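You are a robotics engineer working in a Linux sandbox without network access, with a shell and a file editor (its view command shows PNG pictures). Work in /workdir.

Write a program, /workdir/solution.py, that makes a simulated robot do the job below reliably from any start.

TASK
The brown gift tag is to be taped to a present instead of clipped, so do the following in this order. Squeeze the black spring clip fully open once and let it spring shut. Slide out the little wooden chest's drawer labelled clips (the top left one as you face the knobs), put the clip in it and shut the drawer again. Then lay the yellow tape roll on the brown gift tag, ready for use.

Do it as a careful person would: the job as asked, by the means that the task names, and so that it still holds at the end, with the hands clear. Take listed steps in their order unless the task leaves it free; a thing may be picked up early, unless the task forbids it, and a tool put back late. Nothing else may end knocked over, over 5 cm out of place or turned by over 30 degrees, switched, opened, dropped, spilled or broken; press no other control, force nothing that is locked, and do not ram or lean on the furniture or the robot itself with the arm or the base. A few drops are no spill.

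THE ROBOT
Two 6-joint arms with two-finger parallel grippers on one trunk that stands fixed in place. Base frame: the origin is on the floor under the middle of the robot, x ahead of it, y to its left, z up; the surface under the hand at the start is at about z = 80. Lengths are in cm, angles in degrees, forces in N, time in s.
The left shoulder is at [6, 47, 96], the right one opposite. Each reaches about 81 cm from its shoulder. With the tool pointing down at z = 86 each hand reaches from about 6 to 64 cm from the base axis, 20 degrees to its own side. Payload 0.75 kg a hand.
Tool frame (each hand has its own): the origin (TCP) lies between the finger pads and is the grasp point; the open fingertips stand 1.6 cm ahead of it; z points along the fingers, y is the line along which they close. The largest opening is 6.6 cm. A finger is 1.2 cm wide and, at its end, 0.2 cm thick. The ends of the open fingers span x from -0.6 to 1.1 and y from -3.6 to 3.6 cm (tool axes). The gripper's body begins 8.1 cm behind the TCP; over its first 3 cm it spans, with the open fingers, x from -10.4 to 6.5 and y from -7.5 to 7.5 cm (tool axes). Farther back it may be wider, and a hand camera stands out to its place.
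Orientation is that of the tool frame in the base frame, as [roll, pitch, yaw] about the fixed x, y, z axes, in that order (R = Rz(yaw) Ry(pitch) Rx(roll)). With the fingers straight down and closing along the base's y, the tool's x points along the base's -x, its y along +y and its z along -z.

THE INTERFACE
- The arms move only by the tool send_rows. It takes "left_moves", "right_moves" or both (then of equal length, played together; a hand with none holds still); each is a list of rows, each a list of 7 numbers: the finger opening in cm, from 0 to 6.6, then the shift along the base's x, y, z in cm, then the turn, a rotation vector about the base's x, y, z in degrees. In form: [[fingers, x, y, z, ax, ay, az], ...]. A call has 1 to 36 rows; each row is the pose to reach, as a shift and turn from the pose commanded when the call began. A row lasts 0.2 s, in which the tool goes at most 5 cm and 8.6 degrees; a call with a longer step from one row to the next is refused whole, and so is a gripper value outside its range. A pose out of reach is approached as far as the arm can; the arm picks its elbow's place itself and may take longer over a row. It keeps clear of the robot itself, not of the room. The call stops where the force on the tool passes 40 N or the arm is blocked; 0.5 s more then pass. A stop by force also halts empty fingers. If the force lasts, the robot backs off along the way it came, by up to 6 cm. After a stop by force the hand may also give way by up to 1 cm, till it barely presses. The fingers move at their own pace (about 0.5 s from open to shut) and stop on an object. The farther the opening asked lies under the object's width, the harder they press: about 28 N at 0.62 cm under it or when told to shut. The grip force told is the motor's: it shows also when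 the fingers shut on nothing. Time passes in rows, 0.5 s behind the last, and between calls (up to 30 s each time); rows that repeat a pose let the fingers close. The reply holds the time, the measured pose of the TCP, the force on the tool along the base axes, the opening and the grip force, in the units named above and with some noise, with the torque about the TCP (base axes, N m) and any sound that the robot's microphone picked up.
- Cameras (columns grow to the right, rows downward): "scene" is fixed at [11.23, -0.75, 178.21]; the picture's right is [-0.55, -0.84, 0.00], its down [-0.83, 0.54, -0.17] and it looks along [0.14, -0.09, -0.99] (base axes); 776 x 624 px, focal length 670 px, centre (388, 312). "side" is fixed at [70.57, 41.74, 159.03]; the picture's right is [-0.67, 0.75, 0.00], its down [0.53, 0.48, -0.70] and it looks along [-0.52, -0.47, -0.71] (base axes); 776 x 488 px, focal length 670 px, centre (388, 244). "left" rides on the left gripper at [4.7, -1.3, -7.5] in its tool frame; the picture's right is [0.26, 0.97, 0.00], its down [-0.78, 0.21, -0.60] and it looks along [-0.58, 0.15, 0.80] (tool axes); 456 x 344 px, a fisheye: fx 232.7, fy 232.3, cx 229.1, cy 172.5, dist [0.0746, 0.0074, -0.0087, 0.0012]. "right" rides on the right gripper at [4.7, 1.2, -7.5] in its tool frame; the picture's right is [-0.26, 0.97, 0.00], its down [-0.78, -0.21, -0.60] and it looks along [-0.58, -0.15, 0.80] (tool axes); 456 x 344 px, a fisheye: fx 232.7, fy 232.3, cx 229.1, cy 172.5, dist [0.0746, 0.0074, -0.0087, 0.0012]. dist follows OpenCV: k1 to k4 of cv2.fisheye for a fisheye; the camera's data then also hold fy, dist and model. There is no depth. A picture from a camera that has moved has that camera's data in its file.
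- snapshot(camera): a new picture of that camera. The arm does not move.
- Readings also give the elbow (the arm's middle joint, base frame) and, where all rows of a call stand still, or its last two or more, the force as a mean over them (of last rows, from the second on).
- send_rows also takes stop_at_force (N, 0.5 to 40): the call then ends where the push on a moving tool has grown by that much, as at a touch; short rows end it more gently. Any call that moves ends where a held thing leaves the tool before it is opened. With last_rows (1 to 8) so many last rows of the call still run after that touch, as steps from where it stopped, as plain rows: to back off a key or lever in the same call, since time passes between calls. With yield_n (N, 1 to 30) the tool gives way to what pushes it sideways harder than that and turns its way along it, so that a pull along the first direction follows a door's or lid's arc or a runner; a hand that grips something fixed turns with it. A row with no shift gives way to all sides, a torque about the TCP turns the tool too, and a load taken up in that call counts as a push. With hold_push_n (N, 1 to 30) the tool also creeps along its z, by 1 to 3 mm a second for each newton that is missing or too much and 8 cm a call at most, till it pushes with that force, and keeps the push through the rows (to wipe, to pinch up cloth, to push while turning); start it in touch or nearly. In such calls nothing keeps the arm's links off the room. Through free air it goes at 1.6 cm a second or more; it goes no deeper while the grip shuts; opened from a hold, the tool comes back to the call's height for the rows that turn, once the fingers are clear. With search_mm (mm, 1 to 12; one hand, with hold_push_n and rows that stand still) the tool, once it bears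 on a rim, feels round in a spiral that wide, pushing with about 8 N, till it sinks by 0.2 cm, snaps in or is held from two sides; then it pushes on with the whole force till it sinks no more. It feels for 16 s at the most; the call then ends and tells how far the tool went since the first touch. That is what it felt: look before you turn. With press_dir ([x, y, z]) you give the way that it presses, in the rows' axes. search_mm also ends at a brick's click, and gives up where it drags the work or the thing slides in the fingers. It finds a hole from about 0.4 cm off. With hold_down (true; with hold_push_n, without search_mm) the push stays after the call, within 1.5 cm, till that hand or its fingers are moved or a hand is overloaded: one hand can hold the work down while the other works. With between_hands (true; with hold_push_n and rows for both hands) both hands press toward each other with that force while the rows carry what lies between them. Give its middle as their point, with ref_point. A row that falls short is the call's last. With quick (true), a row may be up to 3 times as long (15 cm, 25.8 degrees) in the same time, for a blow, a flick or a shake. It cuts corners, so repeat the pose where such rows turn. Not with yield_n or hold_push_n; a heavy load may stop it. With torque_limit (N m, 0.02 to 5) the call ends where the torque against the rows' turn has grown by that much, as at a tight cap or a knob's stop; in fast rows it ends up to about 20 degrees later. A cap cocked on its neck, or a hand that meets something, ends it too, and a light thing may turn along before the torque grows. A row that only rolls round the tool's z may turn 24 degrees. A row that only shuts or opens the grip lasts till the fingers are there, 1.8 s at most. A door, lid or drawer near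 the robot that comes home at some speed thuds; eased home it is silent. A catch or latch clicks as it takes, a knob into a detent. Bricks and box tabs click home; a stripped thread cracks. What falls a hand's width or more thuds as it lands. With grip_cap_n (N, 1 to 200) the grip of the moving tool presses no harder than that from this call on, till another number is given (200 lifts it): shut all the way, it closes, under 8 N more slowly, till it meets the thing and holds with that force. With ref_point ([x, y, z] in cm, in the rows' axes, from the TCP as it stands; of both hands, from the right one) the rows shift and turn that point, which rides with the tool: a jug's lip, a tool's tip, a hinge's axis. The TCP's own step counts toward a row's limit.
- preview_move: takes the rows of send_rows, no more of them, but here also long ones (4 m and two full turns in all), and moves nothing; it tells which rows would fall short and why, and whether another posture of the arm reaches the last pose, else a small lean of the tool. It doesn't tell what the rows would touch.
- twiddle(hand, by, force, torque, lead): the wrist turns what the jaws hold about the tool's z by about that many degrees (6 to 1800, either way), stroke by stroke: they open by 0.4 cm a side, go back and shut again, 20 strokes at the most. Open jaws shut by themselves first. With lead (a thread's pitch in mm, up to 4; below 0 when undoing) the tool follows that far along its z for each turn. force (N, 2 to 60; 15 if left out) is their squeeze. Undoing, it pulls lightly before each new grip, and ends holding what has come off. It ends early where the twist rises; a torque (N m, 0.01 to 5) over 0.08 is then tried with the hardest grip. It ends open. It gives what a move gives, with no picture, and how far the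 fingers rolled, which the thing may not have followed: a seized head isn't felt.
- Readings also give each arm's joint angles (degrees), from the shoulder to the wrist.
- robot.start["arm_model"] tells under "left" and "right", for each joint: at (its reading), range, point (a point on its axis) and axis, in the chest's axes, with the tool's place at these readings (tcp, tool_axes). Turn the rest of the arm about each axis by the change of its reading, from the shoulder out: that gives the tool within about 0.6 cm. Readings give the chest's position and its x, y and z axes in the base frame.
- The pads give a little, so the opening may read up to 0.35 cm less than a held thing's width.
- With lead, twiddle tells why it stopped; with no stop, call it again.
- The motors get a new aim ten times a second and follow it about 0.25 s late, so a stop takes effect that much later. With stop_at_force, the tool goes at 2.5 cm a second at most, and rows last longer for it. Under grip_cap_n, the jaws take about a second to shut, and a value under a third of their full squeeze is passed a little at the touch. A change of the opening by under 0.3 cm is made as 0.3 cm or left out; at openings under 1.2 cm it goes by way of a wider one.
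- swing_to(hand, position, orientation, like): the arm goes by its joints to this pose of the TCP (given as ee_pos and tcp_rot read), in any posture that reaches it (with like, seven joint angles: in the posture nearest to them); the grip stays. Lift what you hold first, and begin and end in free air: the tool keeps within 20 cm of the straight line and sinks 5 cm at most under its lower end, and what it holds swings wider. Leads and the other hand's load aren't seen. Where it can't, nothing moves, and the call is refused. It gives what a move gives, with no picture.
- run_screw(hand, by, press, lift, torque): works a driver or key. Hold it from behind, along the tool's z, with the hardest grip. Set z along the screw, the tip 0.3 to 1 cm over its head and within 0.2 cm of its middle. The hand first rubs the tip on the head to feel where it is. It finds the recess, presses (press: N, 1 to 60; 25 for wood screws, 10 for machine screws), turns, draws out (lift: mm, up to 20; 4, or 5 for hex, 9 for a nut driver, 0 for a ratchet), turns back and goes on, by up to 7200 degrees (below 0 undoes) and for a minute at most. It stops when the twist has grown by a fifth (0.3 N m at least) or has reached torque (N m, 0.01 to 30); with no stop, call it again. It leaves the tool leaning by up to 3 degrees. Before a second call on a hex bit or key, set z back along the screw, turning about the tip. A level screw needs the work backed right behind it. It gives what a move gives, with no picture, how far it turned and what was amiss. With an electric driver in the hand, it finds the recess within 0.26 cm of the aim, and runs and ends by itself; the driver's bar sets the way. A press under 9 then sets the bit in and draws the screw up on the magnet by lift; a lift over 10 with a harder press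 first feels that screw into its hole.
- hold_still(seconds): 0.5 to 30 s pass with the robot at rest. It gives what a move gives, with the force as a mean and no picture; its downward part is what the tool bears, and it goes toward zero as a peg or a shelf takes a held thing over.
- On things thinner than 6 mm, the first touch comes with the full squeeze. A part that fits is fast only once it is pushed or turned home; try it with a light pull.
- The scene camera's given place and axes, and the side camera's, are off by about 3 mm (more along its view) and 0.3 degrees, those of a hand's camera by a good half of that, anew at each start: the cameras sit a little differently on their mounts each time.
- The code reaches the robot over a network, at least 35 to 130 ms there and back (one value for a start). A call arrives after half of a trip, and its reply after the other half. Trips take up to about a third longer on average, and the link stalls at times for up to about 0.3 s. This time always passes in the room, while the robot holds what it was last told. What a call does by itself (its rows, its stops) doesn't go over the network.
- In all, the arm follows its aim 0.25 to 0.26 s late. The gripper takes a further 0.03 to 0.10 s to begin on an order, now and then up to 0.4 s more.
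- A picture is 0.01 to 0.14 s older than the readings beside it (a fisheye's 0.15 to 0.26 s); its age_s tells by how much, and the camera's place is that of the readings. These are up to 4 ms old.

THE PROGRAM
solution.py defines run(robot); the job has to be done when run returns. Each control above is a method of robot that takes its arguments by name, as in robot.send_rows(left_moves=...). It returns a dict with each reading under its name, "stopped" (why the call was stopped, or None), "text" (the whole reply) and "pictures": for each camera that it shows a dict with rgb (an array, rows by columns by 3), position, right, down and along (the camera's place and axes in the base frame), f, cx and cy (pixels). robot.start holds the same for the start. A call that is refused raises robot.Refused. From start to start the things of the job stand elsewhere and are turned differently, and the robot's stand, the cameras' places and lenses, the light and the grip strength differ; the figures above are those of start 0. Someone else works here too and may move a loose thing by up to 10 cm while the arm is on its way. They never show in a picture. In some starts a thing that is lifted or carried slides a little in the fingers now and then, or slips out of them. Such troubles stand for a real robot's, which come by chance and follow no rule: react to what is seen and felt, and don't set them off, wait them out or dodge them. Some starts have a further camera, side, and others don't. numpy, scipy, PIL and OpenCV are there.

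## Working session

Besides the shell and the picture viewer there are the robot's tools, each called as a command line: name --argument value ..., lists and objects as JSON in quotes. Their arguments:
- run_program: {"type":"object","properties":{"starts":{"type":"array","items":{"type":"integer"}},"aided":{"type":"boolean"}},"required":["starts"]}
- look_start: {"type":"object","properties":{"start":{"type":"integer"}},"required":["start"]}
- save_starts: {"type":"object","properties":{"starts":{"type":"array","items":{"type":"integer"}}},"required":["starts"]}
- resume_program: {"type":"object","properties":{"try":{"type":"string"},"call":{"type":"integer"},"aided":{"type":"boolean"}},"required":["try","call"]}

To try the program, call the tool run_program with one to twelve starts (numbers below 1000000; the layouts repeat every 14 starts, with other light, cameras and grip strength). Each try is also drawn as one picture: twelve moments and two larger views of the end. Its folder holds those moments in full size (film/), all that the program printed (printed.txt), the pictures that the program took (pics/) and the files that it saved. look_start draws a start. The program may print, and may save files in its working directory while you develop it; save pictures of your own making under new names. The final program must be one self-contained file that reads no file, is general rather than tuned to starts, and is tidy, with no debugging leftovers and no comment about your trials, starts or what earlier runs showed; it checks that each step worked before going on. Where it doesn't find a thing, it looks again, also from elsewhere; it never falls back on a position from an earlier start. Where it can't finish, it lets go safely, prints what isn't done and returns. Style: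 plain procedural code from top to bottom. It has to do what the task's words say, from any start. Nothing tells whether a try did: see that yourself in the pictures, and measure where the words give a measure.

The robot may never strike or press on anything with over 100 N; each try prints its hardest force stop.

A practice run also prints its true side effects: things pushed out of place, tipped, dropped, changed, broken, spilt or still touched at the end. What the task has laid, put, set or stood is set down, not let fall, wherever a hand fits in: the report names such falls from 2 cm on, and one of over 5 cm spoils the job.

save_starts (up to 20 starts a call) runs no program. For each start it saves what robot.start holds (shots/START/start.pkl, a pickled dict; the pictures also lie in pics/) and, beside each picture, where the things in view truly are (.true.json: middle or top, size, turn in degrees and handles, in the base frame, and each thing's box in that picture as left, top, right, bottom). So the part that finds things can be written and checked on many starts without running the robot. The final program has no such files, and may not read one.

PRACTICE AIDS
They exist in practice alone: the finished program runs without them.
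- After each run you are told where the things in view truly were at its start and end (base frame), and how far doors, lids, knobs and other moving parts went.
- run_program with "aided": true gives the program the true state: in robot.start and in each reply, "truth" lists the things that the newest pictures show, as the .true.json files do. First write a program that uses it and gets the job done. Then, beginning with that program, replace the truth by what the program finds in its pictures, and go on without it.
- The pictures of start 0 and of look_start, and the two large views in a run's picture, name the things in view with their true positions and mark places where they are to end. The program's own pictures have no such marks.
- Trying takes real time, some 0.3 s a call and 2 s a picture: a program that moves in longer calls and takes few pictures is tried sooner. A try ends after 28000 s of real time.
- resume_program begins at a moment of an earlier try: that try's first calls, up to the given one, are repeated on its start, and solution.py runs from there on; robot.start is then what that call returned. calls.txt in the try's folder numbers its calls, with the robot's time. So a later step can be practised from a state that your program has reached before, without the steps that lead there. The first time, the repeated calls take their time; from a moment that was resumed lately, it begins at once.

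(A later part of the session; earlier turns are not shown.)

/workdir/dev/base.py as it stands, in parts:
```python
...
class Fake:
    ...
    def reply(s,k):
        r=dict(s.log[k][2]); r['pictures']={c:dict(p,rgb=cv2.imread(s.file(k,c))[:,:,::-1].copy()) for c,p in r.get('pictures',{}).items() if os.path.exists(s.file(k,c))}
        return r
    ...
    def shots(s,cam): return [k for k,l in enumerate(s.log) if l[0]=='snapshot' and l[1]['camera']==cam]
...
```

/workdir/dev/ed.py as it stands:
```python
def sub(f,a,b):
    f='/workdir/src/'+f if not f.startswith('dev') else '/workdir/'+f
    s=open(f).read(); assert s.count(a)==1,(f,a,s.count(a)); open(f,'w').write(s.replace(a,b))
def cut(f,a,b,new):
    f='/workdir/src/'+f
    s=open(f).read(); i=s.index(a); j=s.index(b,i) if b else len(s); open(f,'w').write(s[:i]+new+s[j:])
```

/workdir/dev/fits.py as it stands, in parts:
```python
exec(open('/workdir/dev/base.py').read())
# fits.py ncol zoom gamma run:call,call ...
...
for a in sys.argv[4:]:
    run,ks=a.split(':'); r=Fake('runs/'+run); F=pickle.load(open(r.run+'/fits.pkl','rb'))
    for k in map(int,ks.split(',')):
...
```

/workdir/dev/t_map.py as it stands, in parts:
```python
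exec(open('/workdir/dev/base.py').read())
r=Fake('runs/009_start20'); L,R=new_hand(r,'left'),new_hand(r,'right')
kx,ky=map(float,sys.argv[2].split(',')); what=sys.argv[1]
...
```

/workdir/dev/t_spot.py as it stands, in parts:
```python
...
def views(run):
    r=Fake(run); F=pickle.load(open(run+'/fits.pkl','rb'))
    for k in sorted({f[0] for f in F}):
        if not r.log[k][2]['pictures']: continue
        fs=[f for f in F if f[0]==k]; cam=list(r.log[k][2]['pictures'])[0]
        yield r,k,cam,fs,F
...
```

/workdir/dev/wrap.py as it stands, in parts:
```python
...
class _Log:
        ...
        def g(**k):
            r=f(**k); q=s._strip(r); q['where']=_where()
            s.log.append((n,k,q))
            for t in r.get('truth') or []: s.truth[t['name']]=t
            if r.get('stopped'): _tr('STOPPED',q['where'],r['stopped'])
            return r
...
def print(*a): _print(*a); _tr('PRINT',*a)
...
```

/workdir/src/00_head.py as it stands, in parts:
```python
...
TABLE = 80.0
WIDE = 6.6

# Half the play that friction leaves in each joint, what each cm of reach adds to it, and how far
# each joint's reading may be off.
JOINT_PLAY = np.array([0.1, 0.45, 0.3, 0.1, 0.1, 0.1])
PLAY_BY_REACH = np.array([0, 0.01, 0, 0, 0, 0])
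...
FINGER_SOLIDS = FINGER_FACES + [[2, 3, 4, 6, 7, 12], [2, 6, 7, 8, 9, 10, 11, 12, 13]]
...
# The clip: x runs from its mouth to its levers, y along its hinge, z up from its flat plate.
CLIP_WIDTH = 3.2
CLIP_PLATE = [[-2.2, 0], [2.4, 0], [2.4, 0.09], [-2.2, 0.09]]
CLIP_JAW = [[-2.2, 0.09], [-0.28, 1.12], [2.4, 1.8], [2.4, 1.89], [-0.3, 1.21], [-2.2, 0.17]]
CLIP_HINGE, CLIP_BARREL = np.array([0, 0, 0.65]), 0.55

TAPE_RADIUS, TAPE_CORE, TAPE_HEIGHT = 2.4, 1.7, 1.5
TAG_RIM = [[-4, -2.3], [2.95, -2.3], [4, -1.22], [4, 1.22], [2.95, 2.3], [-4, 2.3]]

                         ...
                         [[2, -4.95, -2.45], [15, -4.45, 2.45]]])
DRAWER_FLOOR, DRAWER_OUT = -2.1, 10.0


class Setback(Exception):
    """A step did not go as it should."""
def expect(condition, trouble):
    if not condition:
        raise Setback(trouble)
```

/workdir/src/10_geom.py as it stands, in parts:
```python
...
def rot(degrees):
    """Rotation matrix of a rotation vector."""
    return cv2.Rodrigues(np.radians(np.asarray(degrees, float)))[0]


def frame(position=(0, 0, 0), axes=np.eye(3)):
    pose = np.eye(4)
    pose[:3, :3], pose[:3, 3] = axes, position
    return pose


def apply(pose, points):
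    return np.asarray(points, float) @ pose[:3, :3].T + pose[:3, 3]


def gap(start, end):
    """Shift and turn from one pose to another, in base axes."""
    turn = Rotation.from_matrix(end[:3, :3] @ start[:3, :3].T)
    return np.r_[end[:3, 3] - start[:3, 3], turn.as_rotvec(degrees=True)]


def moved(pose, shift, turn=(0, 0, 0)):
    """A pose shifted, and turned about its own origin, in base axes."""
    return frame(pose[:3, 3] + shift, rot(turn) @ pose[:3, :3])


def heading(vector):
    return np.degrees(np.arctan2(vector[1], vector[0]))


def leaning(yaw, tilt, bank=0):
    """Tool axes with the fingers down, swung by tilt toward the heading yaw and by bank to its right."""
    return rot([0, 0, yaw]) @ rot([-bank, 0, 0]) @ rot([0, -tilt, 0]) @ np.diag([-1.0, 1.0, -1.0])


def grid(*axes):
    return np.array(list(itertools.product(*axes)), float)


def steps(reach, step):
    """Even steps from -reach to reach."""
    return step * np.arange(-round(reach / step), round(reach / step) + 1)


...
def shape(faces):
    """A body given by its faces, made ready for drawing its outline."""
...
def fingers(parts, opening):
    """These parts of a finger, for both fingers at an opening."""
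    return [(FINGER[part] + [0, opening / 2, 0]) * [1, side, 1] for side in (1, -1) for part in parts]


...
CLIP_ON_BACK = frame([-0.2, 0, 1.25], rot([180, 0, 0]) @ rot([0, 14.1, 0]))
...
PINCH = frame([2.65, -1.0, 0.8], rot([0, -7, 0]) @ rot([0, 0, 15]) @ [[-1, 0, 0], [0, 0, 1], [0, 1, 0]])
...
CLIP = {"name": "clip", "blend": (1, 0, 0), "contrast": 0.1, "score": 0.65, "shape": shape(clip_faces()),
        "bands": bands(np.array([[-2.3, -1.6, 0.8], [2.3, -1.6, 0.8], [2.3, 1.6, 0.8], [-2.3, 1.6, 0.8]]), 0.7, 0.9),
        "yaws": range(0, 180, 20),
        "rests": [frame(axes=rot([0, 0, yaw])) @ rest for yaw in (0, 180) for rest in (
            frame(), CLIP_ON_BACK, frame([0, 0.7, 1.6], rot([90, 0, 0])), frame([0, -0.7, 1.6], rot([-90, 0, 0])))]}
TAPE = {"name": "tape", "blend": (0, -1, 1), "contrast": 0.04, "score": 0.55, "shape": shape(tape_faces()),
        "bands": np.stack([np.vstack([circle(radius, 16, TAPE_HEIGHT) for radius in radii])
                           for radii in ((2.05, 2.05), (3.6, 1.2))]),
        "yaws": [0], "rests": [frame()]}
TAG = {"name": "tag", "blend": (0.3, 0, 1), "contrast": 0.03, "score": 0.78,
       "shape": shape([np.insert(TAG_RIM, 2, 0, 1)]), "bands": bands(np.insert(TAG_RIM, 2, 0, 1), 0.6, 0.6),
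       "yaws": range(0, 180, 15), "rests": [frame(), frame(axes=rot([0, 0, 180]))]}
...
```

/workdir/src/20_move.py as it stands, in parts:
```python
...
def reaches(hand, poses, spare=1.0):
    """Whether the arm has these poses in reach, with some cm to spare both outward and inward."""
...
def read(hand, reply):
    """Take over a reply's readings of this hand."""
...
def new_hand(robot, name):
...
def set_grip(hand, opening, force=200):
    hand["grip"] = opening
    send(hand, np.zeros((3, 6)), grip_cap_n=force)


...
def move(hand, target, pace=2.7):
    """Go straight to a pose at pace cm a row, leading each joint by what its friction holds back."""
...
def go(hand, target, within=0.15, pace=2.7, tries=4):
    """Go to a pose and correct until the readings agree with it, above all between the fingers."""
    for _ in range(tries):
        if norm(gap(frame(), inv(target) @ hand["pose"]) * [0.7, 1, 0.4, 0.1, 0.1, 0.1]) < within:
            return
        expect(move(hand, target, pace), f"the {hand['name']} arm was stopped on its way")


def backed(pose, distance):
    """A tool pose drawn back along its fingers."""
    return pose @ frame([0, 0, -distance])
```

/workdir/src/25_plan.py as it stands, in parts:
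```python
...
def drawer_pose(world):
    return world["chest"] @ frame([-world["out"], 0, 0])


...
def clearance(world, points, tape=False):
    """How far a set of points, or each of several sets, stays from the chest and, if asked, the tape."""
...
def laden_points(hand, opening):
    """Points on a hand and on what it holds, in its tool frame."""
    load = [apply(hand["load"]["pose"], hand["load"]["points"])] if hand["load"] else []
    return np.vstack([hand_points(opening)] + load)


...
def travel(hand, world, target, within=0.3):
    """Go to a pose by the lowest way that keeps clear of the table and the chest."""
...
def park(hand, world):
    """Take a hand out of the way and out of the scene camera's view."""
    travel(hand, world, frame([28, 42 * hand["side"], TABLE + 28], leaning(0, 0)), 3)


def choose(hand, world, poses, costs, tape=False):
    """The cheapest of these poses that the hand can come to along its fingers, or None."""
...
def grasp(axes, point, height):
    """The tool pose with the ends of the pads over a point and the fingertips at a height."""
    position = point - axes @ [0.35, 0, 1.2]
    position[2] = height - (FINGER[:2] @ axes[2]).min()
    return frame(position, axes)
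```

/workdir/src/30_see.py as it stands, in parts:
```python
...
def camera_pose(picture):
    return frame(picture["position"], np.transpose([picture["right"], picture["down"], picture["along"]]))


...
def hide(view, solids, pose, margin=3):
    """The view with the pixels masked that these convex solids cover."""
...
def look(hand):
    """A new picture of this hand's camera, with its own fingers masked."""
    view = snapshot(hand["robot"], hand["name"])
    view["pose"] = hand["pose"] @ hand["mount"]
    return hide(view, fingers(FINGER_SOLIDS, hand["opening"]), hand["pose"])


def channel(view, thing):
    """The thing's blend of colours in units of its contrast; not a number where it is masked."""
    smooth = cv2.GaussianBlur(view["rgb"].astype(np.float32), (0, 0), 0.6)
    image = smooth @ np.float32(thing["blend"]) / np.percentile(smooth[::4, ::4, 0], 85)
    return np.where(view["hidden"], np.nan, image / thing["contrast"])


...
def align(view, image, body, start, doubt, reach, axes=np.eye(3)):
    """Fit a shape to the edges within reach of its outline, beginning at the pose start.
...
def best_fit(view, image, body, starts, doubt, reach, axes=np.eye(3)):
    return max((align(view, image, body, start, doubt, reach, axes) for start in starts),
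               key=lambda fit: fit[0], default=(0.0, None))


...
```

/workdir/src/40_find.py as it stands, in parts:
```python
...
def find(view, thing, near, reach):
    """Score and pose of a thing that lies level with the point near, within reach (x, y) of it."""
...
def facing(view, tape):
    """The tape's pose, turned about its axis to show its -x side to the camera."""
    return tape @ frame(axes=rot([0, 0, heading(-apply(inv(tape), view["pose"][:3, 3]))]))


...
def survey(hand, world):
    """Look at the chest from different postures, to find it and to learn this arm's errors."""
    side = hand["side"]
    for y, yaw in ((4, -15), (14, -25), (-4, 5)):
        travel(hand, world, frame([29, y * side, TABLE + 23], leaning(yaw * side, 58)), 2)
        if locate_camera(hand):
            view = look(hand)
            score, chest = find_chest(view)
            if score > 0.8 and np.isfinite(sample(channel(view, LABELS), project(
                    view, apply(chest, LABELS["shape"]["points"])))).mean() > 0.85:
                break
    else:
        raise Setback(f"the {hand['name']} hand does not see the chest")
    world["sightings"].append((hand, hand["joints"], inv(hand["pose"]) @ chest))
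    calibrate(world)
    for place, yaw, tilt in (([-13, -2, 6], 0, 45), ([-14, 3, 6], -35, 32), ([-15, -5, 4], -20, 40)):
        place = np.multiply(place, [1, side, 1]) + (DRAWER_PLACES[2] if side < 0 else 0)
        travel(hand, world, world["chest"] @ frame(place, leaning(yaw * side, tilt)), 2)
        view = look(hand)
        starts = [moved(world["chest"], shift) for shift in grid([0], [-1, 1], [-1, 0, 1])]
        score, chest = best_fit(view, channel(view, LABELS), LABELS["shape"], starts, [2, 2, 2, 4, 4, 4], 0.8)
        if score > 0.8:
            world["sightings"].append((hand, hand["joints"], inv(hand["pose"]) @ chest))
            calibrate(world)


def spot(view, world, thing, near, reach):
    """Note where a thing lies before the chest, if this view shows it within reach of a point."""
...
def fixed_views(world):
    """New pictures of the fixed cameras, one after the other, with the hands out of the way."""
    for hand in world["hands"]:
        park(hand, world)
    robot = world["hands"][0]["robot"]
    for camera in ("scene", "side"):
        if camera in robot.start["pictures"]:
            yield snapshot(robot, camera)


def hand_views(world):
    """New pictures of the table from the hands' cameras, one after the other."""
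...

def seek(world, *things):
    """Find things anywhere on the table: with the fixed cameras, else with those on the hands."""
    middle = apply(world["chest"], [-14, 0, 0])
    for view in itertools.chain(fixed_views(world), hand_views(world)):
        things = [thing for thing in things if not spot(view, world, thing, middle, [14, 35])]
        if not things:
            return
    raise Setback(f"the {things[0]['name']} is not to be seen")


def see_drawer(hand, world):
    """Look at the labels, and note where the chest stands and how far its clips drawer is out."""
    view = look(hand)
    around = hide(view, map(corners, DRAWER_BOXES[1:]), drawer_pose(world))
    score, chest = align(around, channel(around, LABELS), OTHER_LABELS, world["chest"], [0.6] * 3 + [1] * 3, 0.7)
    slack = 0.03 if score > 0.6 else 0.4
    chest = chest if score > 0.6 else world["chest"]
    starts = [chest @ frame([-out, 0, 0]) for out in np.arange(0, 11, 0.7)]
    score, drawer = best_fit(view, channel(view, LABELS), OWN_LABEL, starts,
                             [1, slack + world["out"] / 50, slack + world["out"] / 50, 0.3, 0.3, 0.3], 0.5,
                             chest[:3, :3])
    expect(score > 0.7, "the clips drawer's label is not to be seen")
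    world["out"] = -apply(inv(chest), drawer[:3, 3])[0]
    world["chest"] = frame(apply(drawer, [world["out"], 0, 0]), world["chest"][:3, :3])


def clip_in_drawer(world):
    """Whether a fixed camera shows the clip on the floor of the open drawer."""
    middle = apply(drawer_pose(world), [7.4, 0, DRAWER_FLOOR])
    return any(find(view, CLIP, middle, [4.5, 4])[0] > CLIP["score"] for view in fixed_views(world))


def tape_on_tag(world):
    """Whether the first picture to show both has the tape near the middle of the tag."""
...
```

```bash
cd /workdir; cat > src/45_take.py <<'E'
# ---------------------------------------------------------------- taking and setting down

def on_its_side(clip):
    return abs(clip[2, 1]) > 0.7


def clip_grasp(hand, world, along=-0.2, yaws=(0, 180), height=0.45):
    """A grasp across the clip from above, this far along it, turned from it by one of the yaws."""
    clip = world["clip"]
    point = apply(clip, CLIP_HINGE + [along, 0, 0.12 * along])
    height = apply(clip, CLIP["shape"]["points"])[:, 2].min() + (1.3 if on_its_side(clip) else height)
    options = grid(yaws, range(-10, 41, 10))
    poses = [grasp(leaning(heading(clip[:3, 0]) + yaw, tilt), point, height) for yaw, tilt in options]
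    costs = [abs(tilt - 10) + 10 * pose[0, 0] for (_, tilt), pose in zip(options, poses)]
    return choose(hand, world, poses, costs, tape=True)


def squeeze_grasp(hand, world):
    """A grasp on the levers if the clip lies on its side; else one near its mouth that leaves them free."""
    if on_its_side(world["clip"]):
        return clip_grasp(hand, world, along=2.0)
    return clip_grasp(hand, world, along=-1.3, yaws=(0,), height=0.3)


def tape_grasp(hand, world):
    tape = world["tape"]
    options = grid(range(-180, 180, 15), range(0, 41, 5))
    poses = [grasp(leaning(yaw, tilt), tape[:3, 3], tape[2, 3] + 0.4) for yaw, tilt in options]
    costs = [abs(tilt - 15) + abs(yaw + 35 * hand["side"]) / 5 for yaw, tilt in options]
    return choose(hand, world, poses, costs)


def close_in(hand, world, thing, plan):
    """Bring the open fingers round a thing on the table, looking again as they come nearer."""
    name = thing["name"]
    for _ in range(4):
        goal = plan(hand, world)
        expect(goal is not None, f"the {hand['name']} hand cannot get at the {name}")
        for back in (9, 3):
            travel(hand, world, backed(goal, back))
            before = world[name]
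            seen = spot(look(hand), world, thing, before[:3, 3], [12, 12])
            expect(seen or back > 3, f"the {name} is not where it was")
            shift, turn = np.split(gap(before, world[name]), 2)
            turn = turn if thing is CLIP else np.zeros(3)
            if norm(shift) > 2 or norm(turn) > 15:
                break
            arm = goal[:3, 3] - before[:3, 3]
            goal = moved(goal, shift + rot(turn * [0, 0, 1]) @ arm - arm, turn * [0, 0, 1])
        else:
            go(hand, backed(goal, 1), pace=1)
            move(hand, goal, 0.5)
            return
    raise Setback(f"the {name} does not lie still")


def lift(hand, world, thing):
    """Grip the thing between the fingers and raise it a little."""
    pose = world[thing["name"]]
    width = 2 * TAPE_RADIUS if thing is TAPE else CLIP_THICKNESS if on_its_side(pose) else CLIP_WIDTH
    set_grip(hand, 0, GRIP_FORCE)
    expect(abs(hand["opening"] - width) < 0.5, f"the {hand['name']} hand missed the {thing['name']}")
    hand["load"] = {"name": thing["name"], "width": width, "points": thing["shape"]["points"][::8],
                    "pose": inv(hand["pose"]) @ pose, "taken": hand["pose"]}
    move(hand, moved(hand["pose"], [0, 0, 3.5]), 1)


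def setting_pose(hand, world, point):
    """The pose that sets the held thing on a point as level as it lay; the clip with its levers ahead."""
    load, poses, costs = hand["load"], [], []
    for yaw in range(-180, 180, 10):
        pose = frame(axes=rot([0, 0, yaw]) @ load["taken"][:3, :3])
        thing = pose @ load["pose"]
        poses.append(moved(pose, point - [*thing[:2, 3], apply(thing, load["points"])[:, 2].min()]))
        turn = heading(thing[:3, 0]) if load["name"] == "clip" else heading(pose[:3, 1]) - 90 + 20 * hand["side"]
        costs.append(abs(turn) / 5)
    goal = choose(hand, world, poses, costs)
    expect(goal is not None, f"the {hand['name']} hand cannot set the {load['name']} down there")
    return goal


def lower(hand, world, goal, slack=1.5):
    """Bring the held thing down to its place along the fingers, open them by slack, and draw back."""
    travel(hand, world, backed(goal, 3), 0.2)
    go(hand, backed(goal, 1), pace=1, tries=2)
    move(hand, goal, 0.4)
    go(hand, goal, 0.25, 0.4, tries=1)
    load, hand["load"] = hand["load"], None
    world[load["name"]] = hand["pose"] @ load["pose"]
    set_grip(hand, min(WIDE, hand["opening"] + slack))
    move(hand, backed(hand["pose"], 7), 1.2)
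    set_grip(hand, WIDE)


def free_place(world, other):
    """A point on the table that both hands reach well, away from another thing."""
    places = [np.array([world["chest"][0, 3] - 19, y, TABLE]) for y in (6, 10, 2, 14, -2)]
    return max(places, key=lambda place: min(8, norm(place - world[other["name"]][:3, 3] - [0, 2, 0])))


def relay(world, thing, plan, other):
    """Move a thing that lies awkwardly to a free place, with whichever hand gets at it."""
    left, right = world["hands"]
    hand, idle = (left, right) if plan(right, world) is None else (right, left)
    park(idle, world)
    close_in(hand, world, thing, plan)
    lift(hand, world, thing)
    lower(hand, world, setting_pose(hand, world, free_place(world, other)))
    park(hand, world)


def free_hands(world):
    """Let go safely: put back what is held, and draw the fingers out of whatever is round them."""
    for hand in world["hands"][::-1]:
        if hand["load"]:
            lower(hand, world, hand["load"]["taken"])
        elif hand["grip"] < WIDE or hand["pose"][2, 3] < TABLE + 4:
            set_grip(hand, min(WIDE, max(hand["grip"], hand["opening"] + 0.7)))
            move(hand, backed(hand["pose"], 7), 1.2)
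            set_grip(hand, WIDE)


E
cat > src/50_job.py <<'E'
# ---------------------------------------------------------------- the clip

def pinch(hand, world):
    """Squeeze the levers between these fingers as far as they go, and let them spring back."""
    set_grip(hand, 2.6)
    set_grip(hand, 0)
    world["squeezed"] = PINCHED[0] < hand["opening"] < PINCHED[1]
    set_grip(hand, 4.5)
    expect(world["squeezed"], "the clip did not open fully")


def pinch_held_clip(world):
    """Show the clip in the left hand to the right one, which closes in by sight and pinches it."""
    left, right = world["hands"]
    shown = frame(free_place(world, TAPE) + [0, 0, 6], rot([-45, 0, 0]))
    travel(left, world, shown @ inv(left["load"]["pose"]))
    clip = left["pose"] @ left["load"]["pose"]
    for back, opening in ((8, WIDE), (2.5, 4.5), (0, 4.5)):
        if opening != right["grip"]:
            set_grip(right, opening)
        travel(right, world, backed(clip @ PINCH, back), 0.15 + back / 20)
        view = hide(look(right), fingers(FINGER_SOLIDS, left["opening"]), left["pose"], 8)
        starts = [clip @ frame([x, 0, z], rot([0, turn, 0]))
                  for x, z, turn in grid([0, -0.7, 0.7], [0, -0.7, 0.7], [0, -15, 15])]
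        score, clip = best_fit(view, channel(view, CLIP), CLIP["shape"], starts,
                               [0.6, 0.4, 0.6, 1.5, 10, 1.5], 0.4, clip[:3, :3])
        expect(score > 0.5, "the right hand does not see the clip")
    go(right, clip @ PINCH, 0.2, 0.5)
    pinch(right, world)
    move(right, backed(right["pose"], 8), 1.2)
    set_grip(right, WIDE)
    park(right, world)


def squeeze_clip(world):
    """Squeeze the clip fully open once, and leave it lying on the table."""
    left = world["hands"][0]
    seek(world, CLIP, TAPE)
    if world["squeezed"]:
        return
    if squeeze_grasp(left, world) is None:
        relay(world, CLIP, clip_grasp, TAPE)
    close_in(left, world, CLIP, squeeze_grasp)
    if on_its_side(world["clip"]):
        pinch(left, world)
    else:
        if world["clip"][2, 2] < 0:
            world["clip"] = world["clip"] @ inv(CLIP_ON_BACK)
        lift(left, world, CLIP)
        pinch_held_clip(world)
    free_hands(world)


# ---------------------------------------------------------------- the drawer

def knob_grasp(hand, world):
    """The steepest grasp on the knob that stays in reach all along the drawer's way."""
    for yaw, tilt in ((0, 45), (0, 55), (-10, 55), (-20, 55)):
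        pose = drawer_pose(world) @ frame(axes=leaning(yaw, tilt)) @ frame([-0.2, 0, -0.7])
        if reaches(hand, [moved(pose, world["chest"][:3, 0] * (world["out"] - out)) for out in (0, DRAWER_OUT)]):
            return pose
    raise Setback("the drawer's knob is out of reach")


def slide_drawer(world, out):
    """Take the clips drawer by its knob, ease it to this far out, and look how far out it then is."""
    left = world["hands"][0]
    if world["setbacks"]:
        world["sightings"].clear()
        survey(left, world)
    for back in (9, 3):
        travel(left, world, backed(knob_grasp(left, world), back))
        see_drawer(left, world)
    set_grip(left, 3.8)
    go(left, backed(knob_grasp(left, world), 1), pace=1)
    move(left, knob_grasp(left, world), 0.5)
    set_grip(left, 0, 20)
    expect(0.8 < left["opening"] < 2, "the left hand missed the knob")
    held, way = left["pose"], world["out"] - out
    for short, pace in ((5, 1), (1.5, 0.7), (0, 0.08)):
        if abs(way) > short:
            move(left, moved(held, (way - np.sign(way) * short) * world["chest"][:3, 0]), pace)
    world["out"] = max(0, world["out"] + (held - left["pose"])[:3, 3] @ world["chest"][:3, 0])
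    set_grip(left, 3.8)
    move(left, backed(left["pose"], 6), 1.2)
    set_grip(left, WIDE)
    see_drawer(left, world)


def open_drawer(world):
    slide_drawer(world, DRAWER_OUT)
    expect(world["out"] > DRAWER_OUT - 0.8, "the drawer did not come out far enough")


def shut_drawer(world):
    slide_drawer(world, -0.3)
    expect(world["out"] < 0.2, "the drawer is not shut")


def place_in_drawer(hand, world):
    """The pose that sets the held clip on the drawer's floor with the most room round the fingers."""
    middle = apply(drawer_pose(world), [2.4 + world["out"] / 2, 0, DRAWER_FLOOR])
    points = laden_points(hand, hand["opening"] + DRAWER_SLACK)
    taken, found = np.degrees(np.arccos(-hand["load"]["taken"][2, 2])), []
    for yaw, tilt, bank in grid((-30, -15, 0, 15), range(5, 26, 5), range(0, 26, 5)):
        pose = grasp(leaning(yaw, tilt, bank), middle, middle[2])
        pose[2, 3] += middle[2] + 0.15 - apply(pose, points)[:, 2].min()
        low = points[apply(pose, points)[:, 2] < middle[2] + 8.5]
        for axis in (1, 0, 1):
            shifts = np.outer(steps(2.4, 0.2), world["chest"][:3, axis])
            rooms = clearance(world, apply(pose, low) + shifts[:, None])
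            pose = moved(pose, shifts[np.argmax(rooms - 0.02 * norm(shifts, axis=1))])
        found.append((rooms.max() - 0.012 * (abs(tilt - taken) + bank), pose))
    for _, pose in sorted(found, key=lambda option: -option[0]):
        if reaches(hand, [pose, backed(pose, 8)]):
            return pose
    raise Setback("the inside of the drawer is out of reach")


def stow_clip(world):
    """Set the clip into the drawer. Where the open drawer hides or bars it, move it clear first."""
    left = world["hands"][0]
    if world["setbacks"] and not search(world, CLIP, views=fixed_views):
        if world["out"] > 5 and clip_in_drawer(world):
            return
        del world["clip"]
    if "clip" not in world or clip_grasp(left, world) is None:
        if world["out"] > 1:
            shut_drawer(world)
        seek(world, CLIP)
        relay(world, CLIP, clip_grasp, TAPE)
    if world["out"] < DRAWER_OUT - 0.8:
        open_drawer(world)
    close_in(left, world, CLIP, clip_grasp)
    lift(left, world, CLIP)
    goal = place_in_drawer(left, world)
    travel(left, world, backed(goal, 8))
    lower(left, world, goal, DRAWER_SLACK)
    expect(clip_in_drawer(world) or not search(world, CLIP), "the clip did not stay in the drawer")


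# ---------------------------------------------------------------- the tape

def lay_tape(world):
    """Lay the tape on the middle of the tag, by way of the right hand where it lies far to the right."""
    left = world["hands"][0]
    seek(world, TAPE, TAG)
    if norm((world["tape"][:3, 3] - left["pivots"][0])[:2]) > EASY_REACH or tape_grasp(left, world) is None:
        relay(world, TAPE, tape_grasp, TAG)
    close_in(left, world, TAPE, tape_grasp)
    lift(left, world, TAPE)
    for _ in range(3):
        before = world["tag"][:3, 3]
        travel(left, world, moved(setting_pose(left, world, before), [0, 0, 6]))
        view = look(left)
        held = facing(view, left["pose"] @ left["load"]["pose"])
        score, seen = align(view, channel(view, TAPE), TAPE["shape"], held, [0.6, 0.3, 0.6, 1, 10, 0.1], 0.8,
                            left["pose"][:3, :3])
        world["tape"] = seen if score > TAPE["score"] else held
        left["load"]["pose"] = inv(left["pose"]) @ world["tape"]
        expect(spot(view, world, TAG, before, [12, 12]), "the tag is not where it was")
        if norm(world["tag"][:3, 3] - before) < 2:
            break
    lower(left, world, setting_pose(left, world, world["tag"][:3, 3]))
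    expect(tape_on_tag(world), "the tape does not lie on the tag")


# ---------------------------------------------------------------- the job

def look_round(world):
    left, right = world["hands"]
    for hand, other in ((right, left), (left, right)):
        park(other, world)
        survey(hand, world)


def run(robot):
    world = {"hands": [new_hand(robot, "left"), new_hand(robot, "right")],
             "sightings": [], "out": 0.0, "squeezed": False, "setbacks": 0}
    jobs = [(look_round, "finding the chest"), (squeeze_clip, "squeezing the clip"),
            (open_drawer, "opening the drawer"), (stow_clip, "putting the clip into the drawer"),
            (shut_drawer, "shutting the drawer"), (lay_tape, "laying the tape on the tag")]
    while jobs and world["setbacks"] < TRIES:
        job, name = jobs[0]
        try:
            free_hands(world)
            job(world)
            jobs, world["setbacks"] = jobs[1:], 0
        except (Setback, robot.Refused) as trouble:
            print(f"While {name}: {trouble}.")
            world["setbacks"] += 1
    try:
        free_hands(world)
        for hand in world["hands"]:
            park(hand, world)
    except (Setback, robot.Refused) as trouble:
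        print(f"While clearing the hands: {trouble}.")
    print("Not done: " + ", ".join(name for _, name in jobs) + "." if jobs else "The job is done.")
E
python - <<'E'
exec(open('/workdir/dev/ed.py').read())
sub('00_head.py','''WIDE = 6.6
''','''WIDE = 6.6
GRIP_FORCE = 14
EASY_REACH = 64
TRIES = 6
''')
sub('00_head.py','CLIP_WIDTH = 3.2\n','CLIP_WIDTH, CLIP_THICKNESS = 3.2, 1.3\n')
sub('00_head.py','''np.array([0, 0, 0.65]), 0.55
''','''np.array([0, 0, 0.65]), 0.55
# The range of the finger opening when the levers between the fingers are at their stop.
PINCHED = (0.35, 0.92)
''')
sub('00_head.py','DRAWER_FLOOR, DRAWER_OUT = -2.1, 10.0\n','''DRAWER_FLOOR, DRAWER_OUT = -2.1, 10.0
# How much the fingers open to let go inside the drawer.
DRAWER_SLACK = 0.6
''')
cut('40_find.py','def seek(','def see_drawer','''def all_views(world):
    yield from fixed_views(world)
    yield from hand_views(world)


def search(world, *things, views=all_views):
    """Look for things all over the table before the chest; tells whether all were found."""
    middle = apply(world["chest"], [-14, 0, 0])
    for view in views(world):
        things = [thing for thing in things if not spot(view, world, thing, middle, [14, 35])]
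        if not things:
            return True
    return False


def seek(world, *things):
    expect(search(world, *things), f"the {' or the '.join(thing['name'] for thing in things)} is not to be seen")


''')
sub('40_find.py','itertools.chain(fixed_views(world), hand_views(world))','all_views(world)')
sub('40_find.py','''    return any(find(view, CLIP, middle, [4.5, 4])[0] > CLIP["score"] for view in fixed_views(world))''','''    darker_than_shadows = dict(CLIP, contrast=0.16)
    return any(find(view, darker_than_shadows, middle, [4.5, 4])[0] > 0.6 for view in fixed_views(world))''')
sub('40_find.py','world["chest"] @ frame(place, leaning','drawer_pose(world) @ frame(place, leaning')
sub('50_job.py','del world["clip"]','world.pop("clip", None)')
E
cat > dev/t_dr2.py <<'E'
exec(open('/workdir/dev/base.py').read())
for run in sorted(glob.glob('runs/01[01]*'))+['runs/009_start20','runs/009_start25']:
    r=Fake(run); F=pickle.load(open(run+'/fits.pkl','rb'))
    ks=[f[0] for f in F if 'clip_in_drawer' in f[6]][:1] if '009' not in run else r.shots('scene')[1:2]
    for k in ks:
        v=r.reply(k)['pictures']['scene']; v['pose']=camera_pose(v); v['hidden']=np.zeros(v['rgb'].shape[:2],bool); o=[g for g in F if g[1]=='own' and g[0]<k][-1][3]
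        print(run[-7:],*['%.2f'%find(v,dict(CLIP,contrast=c),apply(o,[7.4,0,-2.1]),[4.5,4])[0] for c in (.1,.16,.22)],end=' | ')
E
python dev/t_dr2.py; echo; python dev/fits.py 2 1.6 1 011_start43:138; python - <<'E'
import cv2; im=cv2.imread('/workdir/dev/v.png'); print(im.shape)
E
```

```text
start28 0.96 0.92 0.85 | start30 0.93 0.89 0.81 | start31 0.93 0.86 0.79 | start32 0.99 0.92 0.77 | start33 1.00 0.95 0.87 | start34 0.99 1.00 0.98 | start39 0.89 0.52 0.47 | start40 1.00 1.00 0.98 | start41 0.90 0.84 0.79 | start42 0.99 0.97 0.82 | start43 0.98 0.92 0.80 | start44 0.73 0.66 0.61 | start48 0.99 0.97 0.92 | start20 0.61 0.51 0.44 | start25 0.50 0.47 0.43 | 
(587, 1460, 3)
```

```bash
cd /workdir; ls; wc -l src/*.py; cat dev/build.sh; cat dev/wrap.py; ls runs | tail -20
```

```text
__pycache__
dev
pics
runs
shots
solution.py
src
start0
   73 src/00_head.py
  143 src/10_geom.py
  141 src/20_move.py
   82 src/25_plan.py
  136 src/30_see.py
  167 src/40_find.py
  122 src/45_take.py
  198 src/50_job.py
 1062 total
cd /workdir; cat src/*.py dev/wrap.py > solution.py; python -m py_compile solution.py && wc -l solution.py


# ---- dev harness: records every call
import pickle as _pk, time as _tm, traceback as _tb
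np.set_printoptions(precision=2,suppress=True,linewidth=200)
_TR=[]; _FITS=[]; _S={}
def _where(): return [x.name for x in _tb.extract_stack()[:-2] if x.filename.endswith('solution.py') and x.name not in('run','g','w','<module>','<lambda>','<genexpr>','<listcomp>')]
def _tr(*a): _TR.append('%3d '%(len(_S['L'].log)-1)+' '.join(str(x) for x in a))
class _Log:
    def __init__(s, robot):
        s._r=robot; s.start=robot.start; s.Refused=robot.Refused; s.log=[('start',{},s._strip(robot.start))]; s.truth={}
    def _strip(s,r):
        r=dict(r); t=r.pop('text',None); r['text']=t if r.get('stopped') or (t and ('sound' in t.lower() or 'heard' in t.lower())) else None
        r['pictures']={c:{k:v for k,v in p.items() if k!='rgb'} for c,p in r.get('pictures',{}).items()}
        return r
    def __getattr__(s,n):
        f=getattr(s._r,n)
        def g(**k):
            r=f(**k); q=s._strip(r); q['where']=_where()
            s.log.append((n,k,q))
            for t in r.get('truth') or []: s.truth[t['name']]=t
            if r.get('stopped'): _tr('STOPPED',q['where'],r['stopped'])
            return r
        return g
def _hook(name,after):
    f=globals()[name]
    def w(*a,**k):
        r=f(*a,**k); after(r,*a,**k); return r
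    globals()[name]=w
def _fit(r,view,image,body,*a,**k):
    wh=_where()
    if 'best_fit' in wh: return
    n=[n for n,b in dict(clip=CLIP['shape'],tape=TAPE['shape'],tag=TAG['shape'],labels=LABELS['shape'],own=OWN_LABEL,other=OTHER_LABELS).items() if b is body]
    n=n[0] if n else 'fingers'
    _FITS.append((len(_S['L'].log)-1,n,r[0],r[1],view['pose'],np.packbits(view['hidden']),wh))
    _tr('fit',wh[0],n,'%.2f'%r[0],None if r[1] is None else gap(np.eye(4),r[1]))
def _mv(r,hand,target,*a,**k):
    wh=_where(); n=hand['name']
    if 'go' not in wh: _tr('move',wh[-1],n,'to',target[:3,3],'miss',gap(target,hand['pose']),'F',_S['L'].log[-1][2][n+'_contact_force'])
def _go(r,hand,target,*a,**k):
    L=_S['L'].log; c=0
    while L[-1-c][2].get('where',[''])[-3:]==['go','move','send'] and len(L)-1-c>_S.get('lastgo',0): c+=1
    _S['lastgo']=len(L)-1
    _tr('go',_where()[-1],hand['name'],'to',target[:3,3],'calls',c,'miss',gap(target,hand['pose']))
_hook('align',_fit); _hook('best_fit',_fit); _hook('move',_mv); _hook('go',_go)
_hook('set_grip',lambda r,hand,o,f=200:_tr('grip',_where()[-1],hand['name'],o,f,'->',hand['opening'],_S['L'].log[-1][2][hand['name']+'_grasp_force'],[(t['name'],t['now']) for t in _S['L'].truth.values() if t['name'] in('spring clip jaw','clips drawer')]))
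_hook('see_drawer',lambda r,hand,world:_tr('drawer out %.2f'%world['out'],world['chest'][:3,3]))
_hook('survey',lambda r,hand,world:_tr('chest',gap(np.eye(4),world['chest']),hand['bias']))
_hook('place_in_drawer',lambda r,hand,world:_tr('in drawer',r[:3,3],r[:3,2],'room',clearance(world,apply(r,laden_points(hand,hand['opening']+.6)))))
_print=print
def print(*a): _print(*a); _tr('PRINT',*a)
_run=run
def run(robot):
    L=_S['L']=_Log(robot); t=_tm.process_time()
    try: _run(L)
    finally:
        _pk.dump(L.log,open('log.pkl','wb')); _pk.dump(_FITS,open('fits.pkl','wb')); open('trace.txt','w').write('\n'.join(_TR)+'\n')
        _print('cpu %.0f s, %d calls'%(_tm.process_time()-t,len(L.log)))
008_start1
009_start20
009_start21
009_start22
009_start23
009_start24
009_start25
010_start28
010_start30
010_start31
010_start32
010_start33
010_start34
010_start39
011_start40
011_start41
011_start42
011_start43
011_start44
011_start48
```

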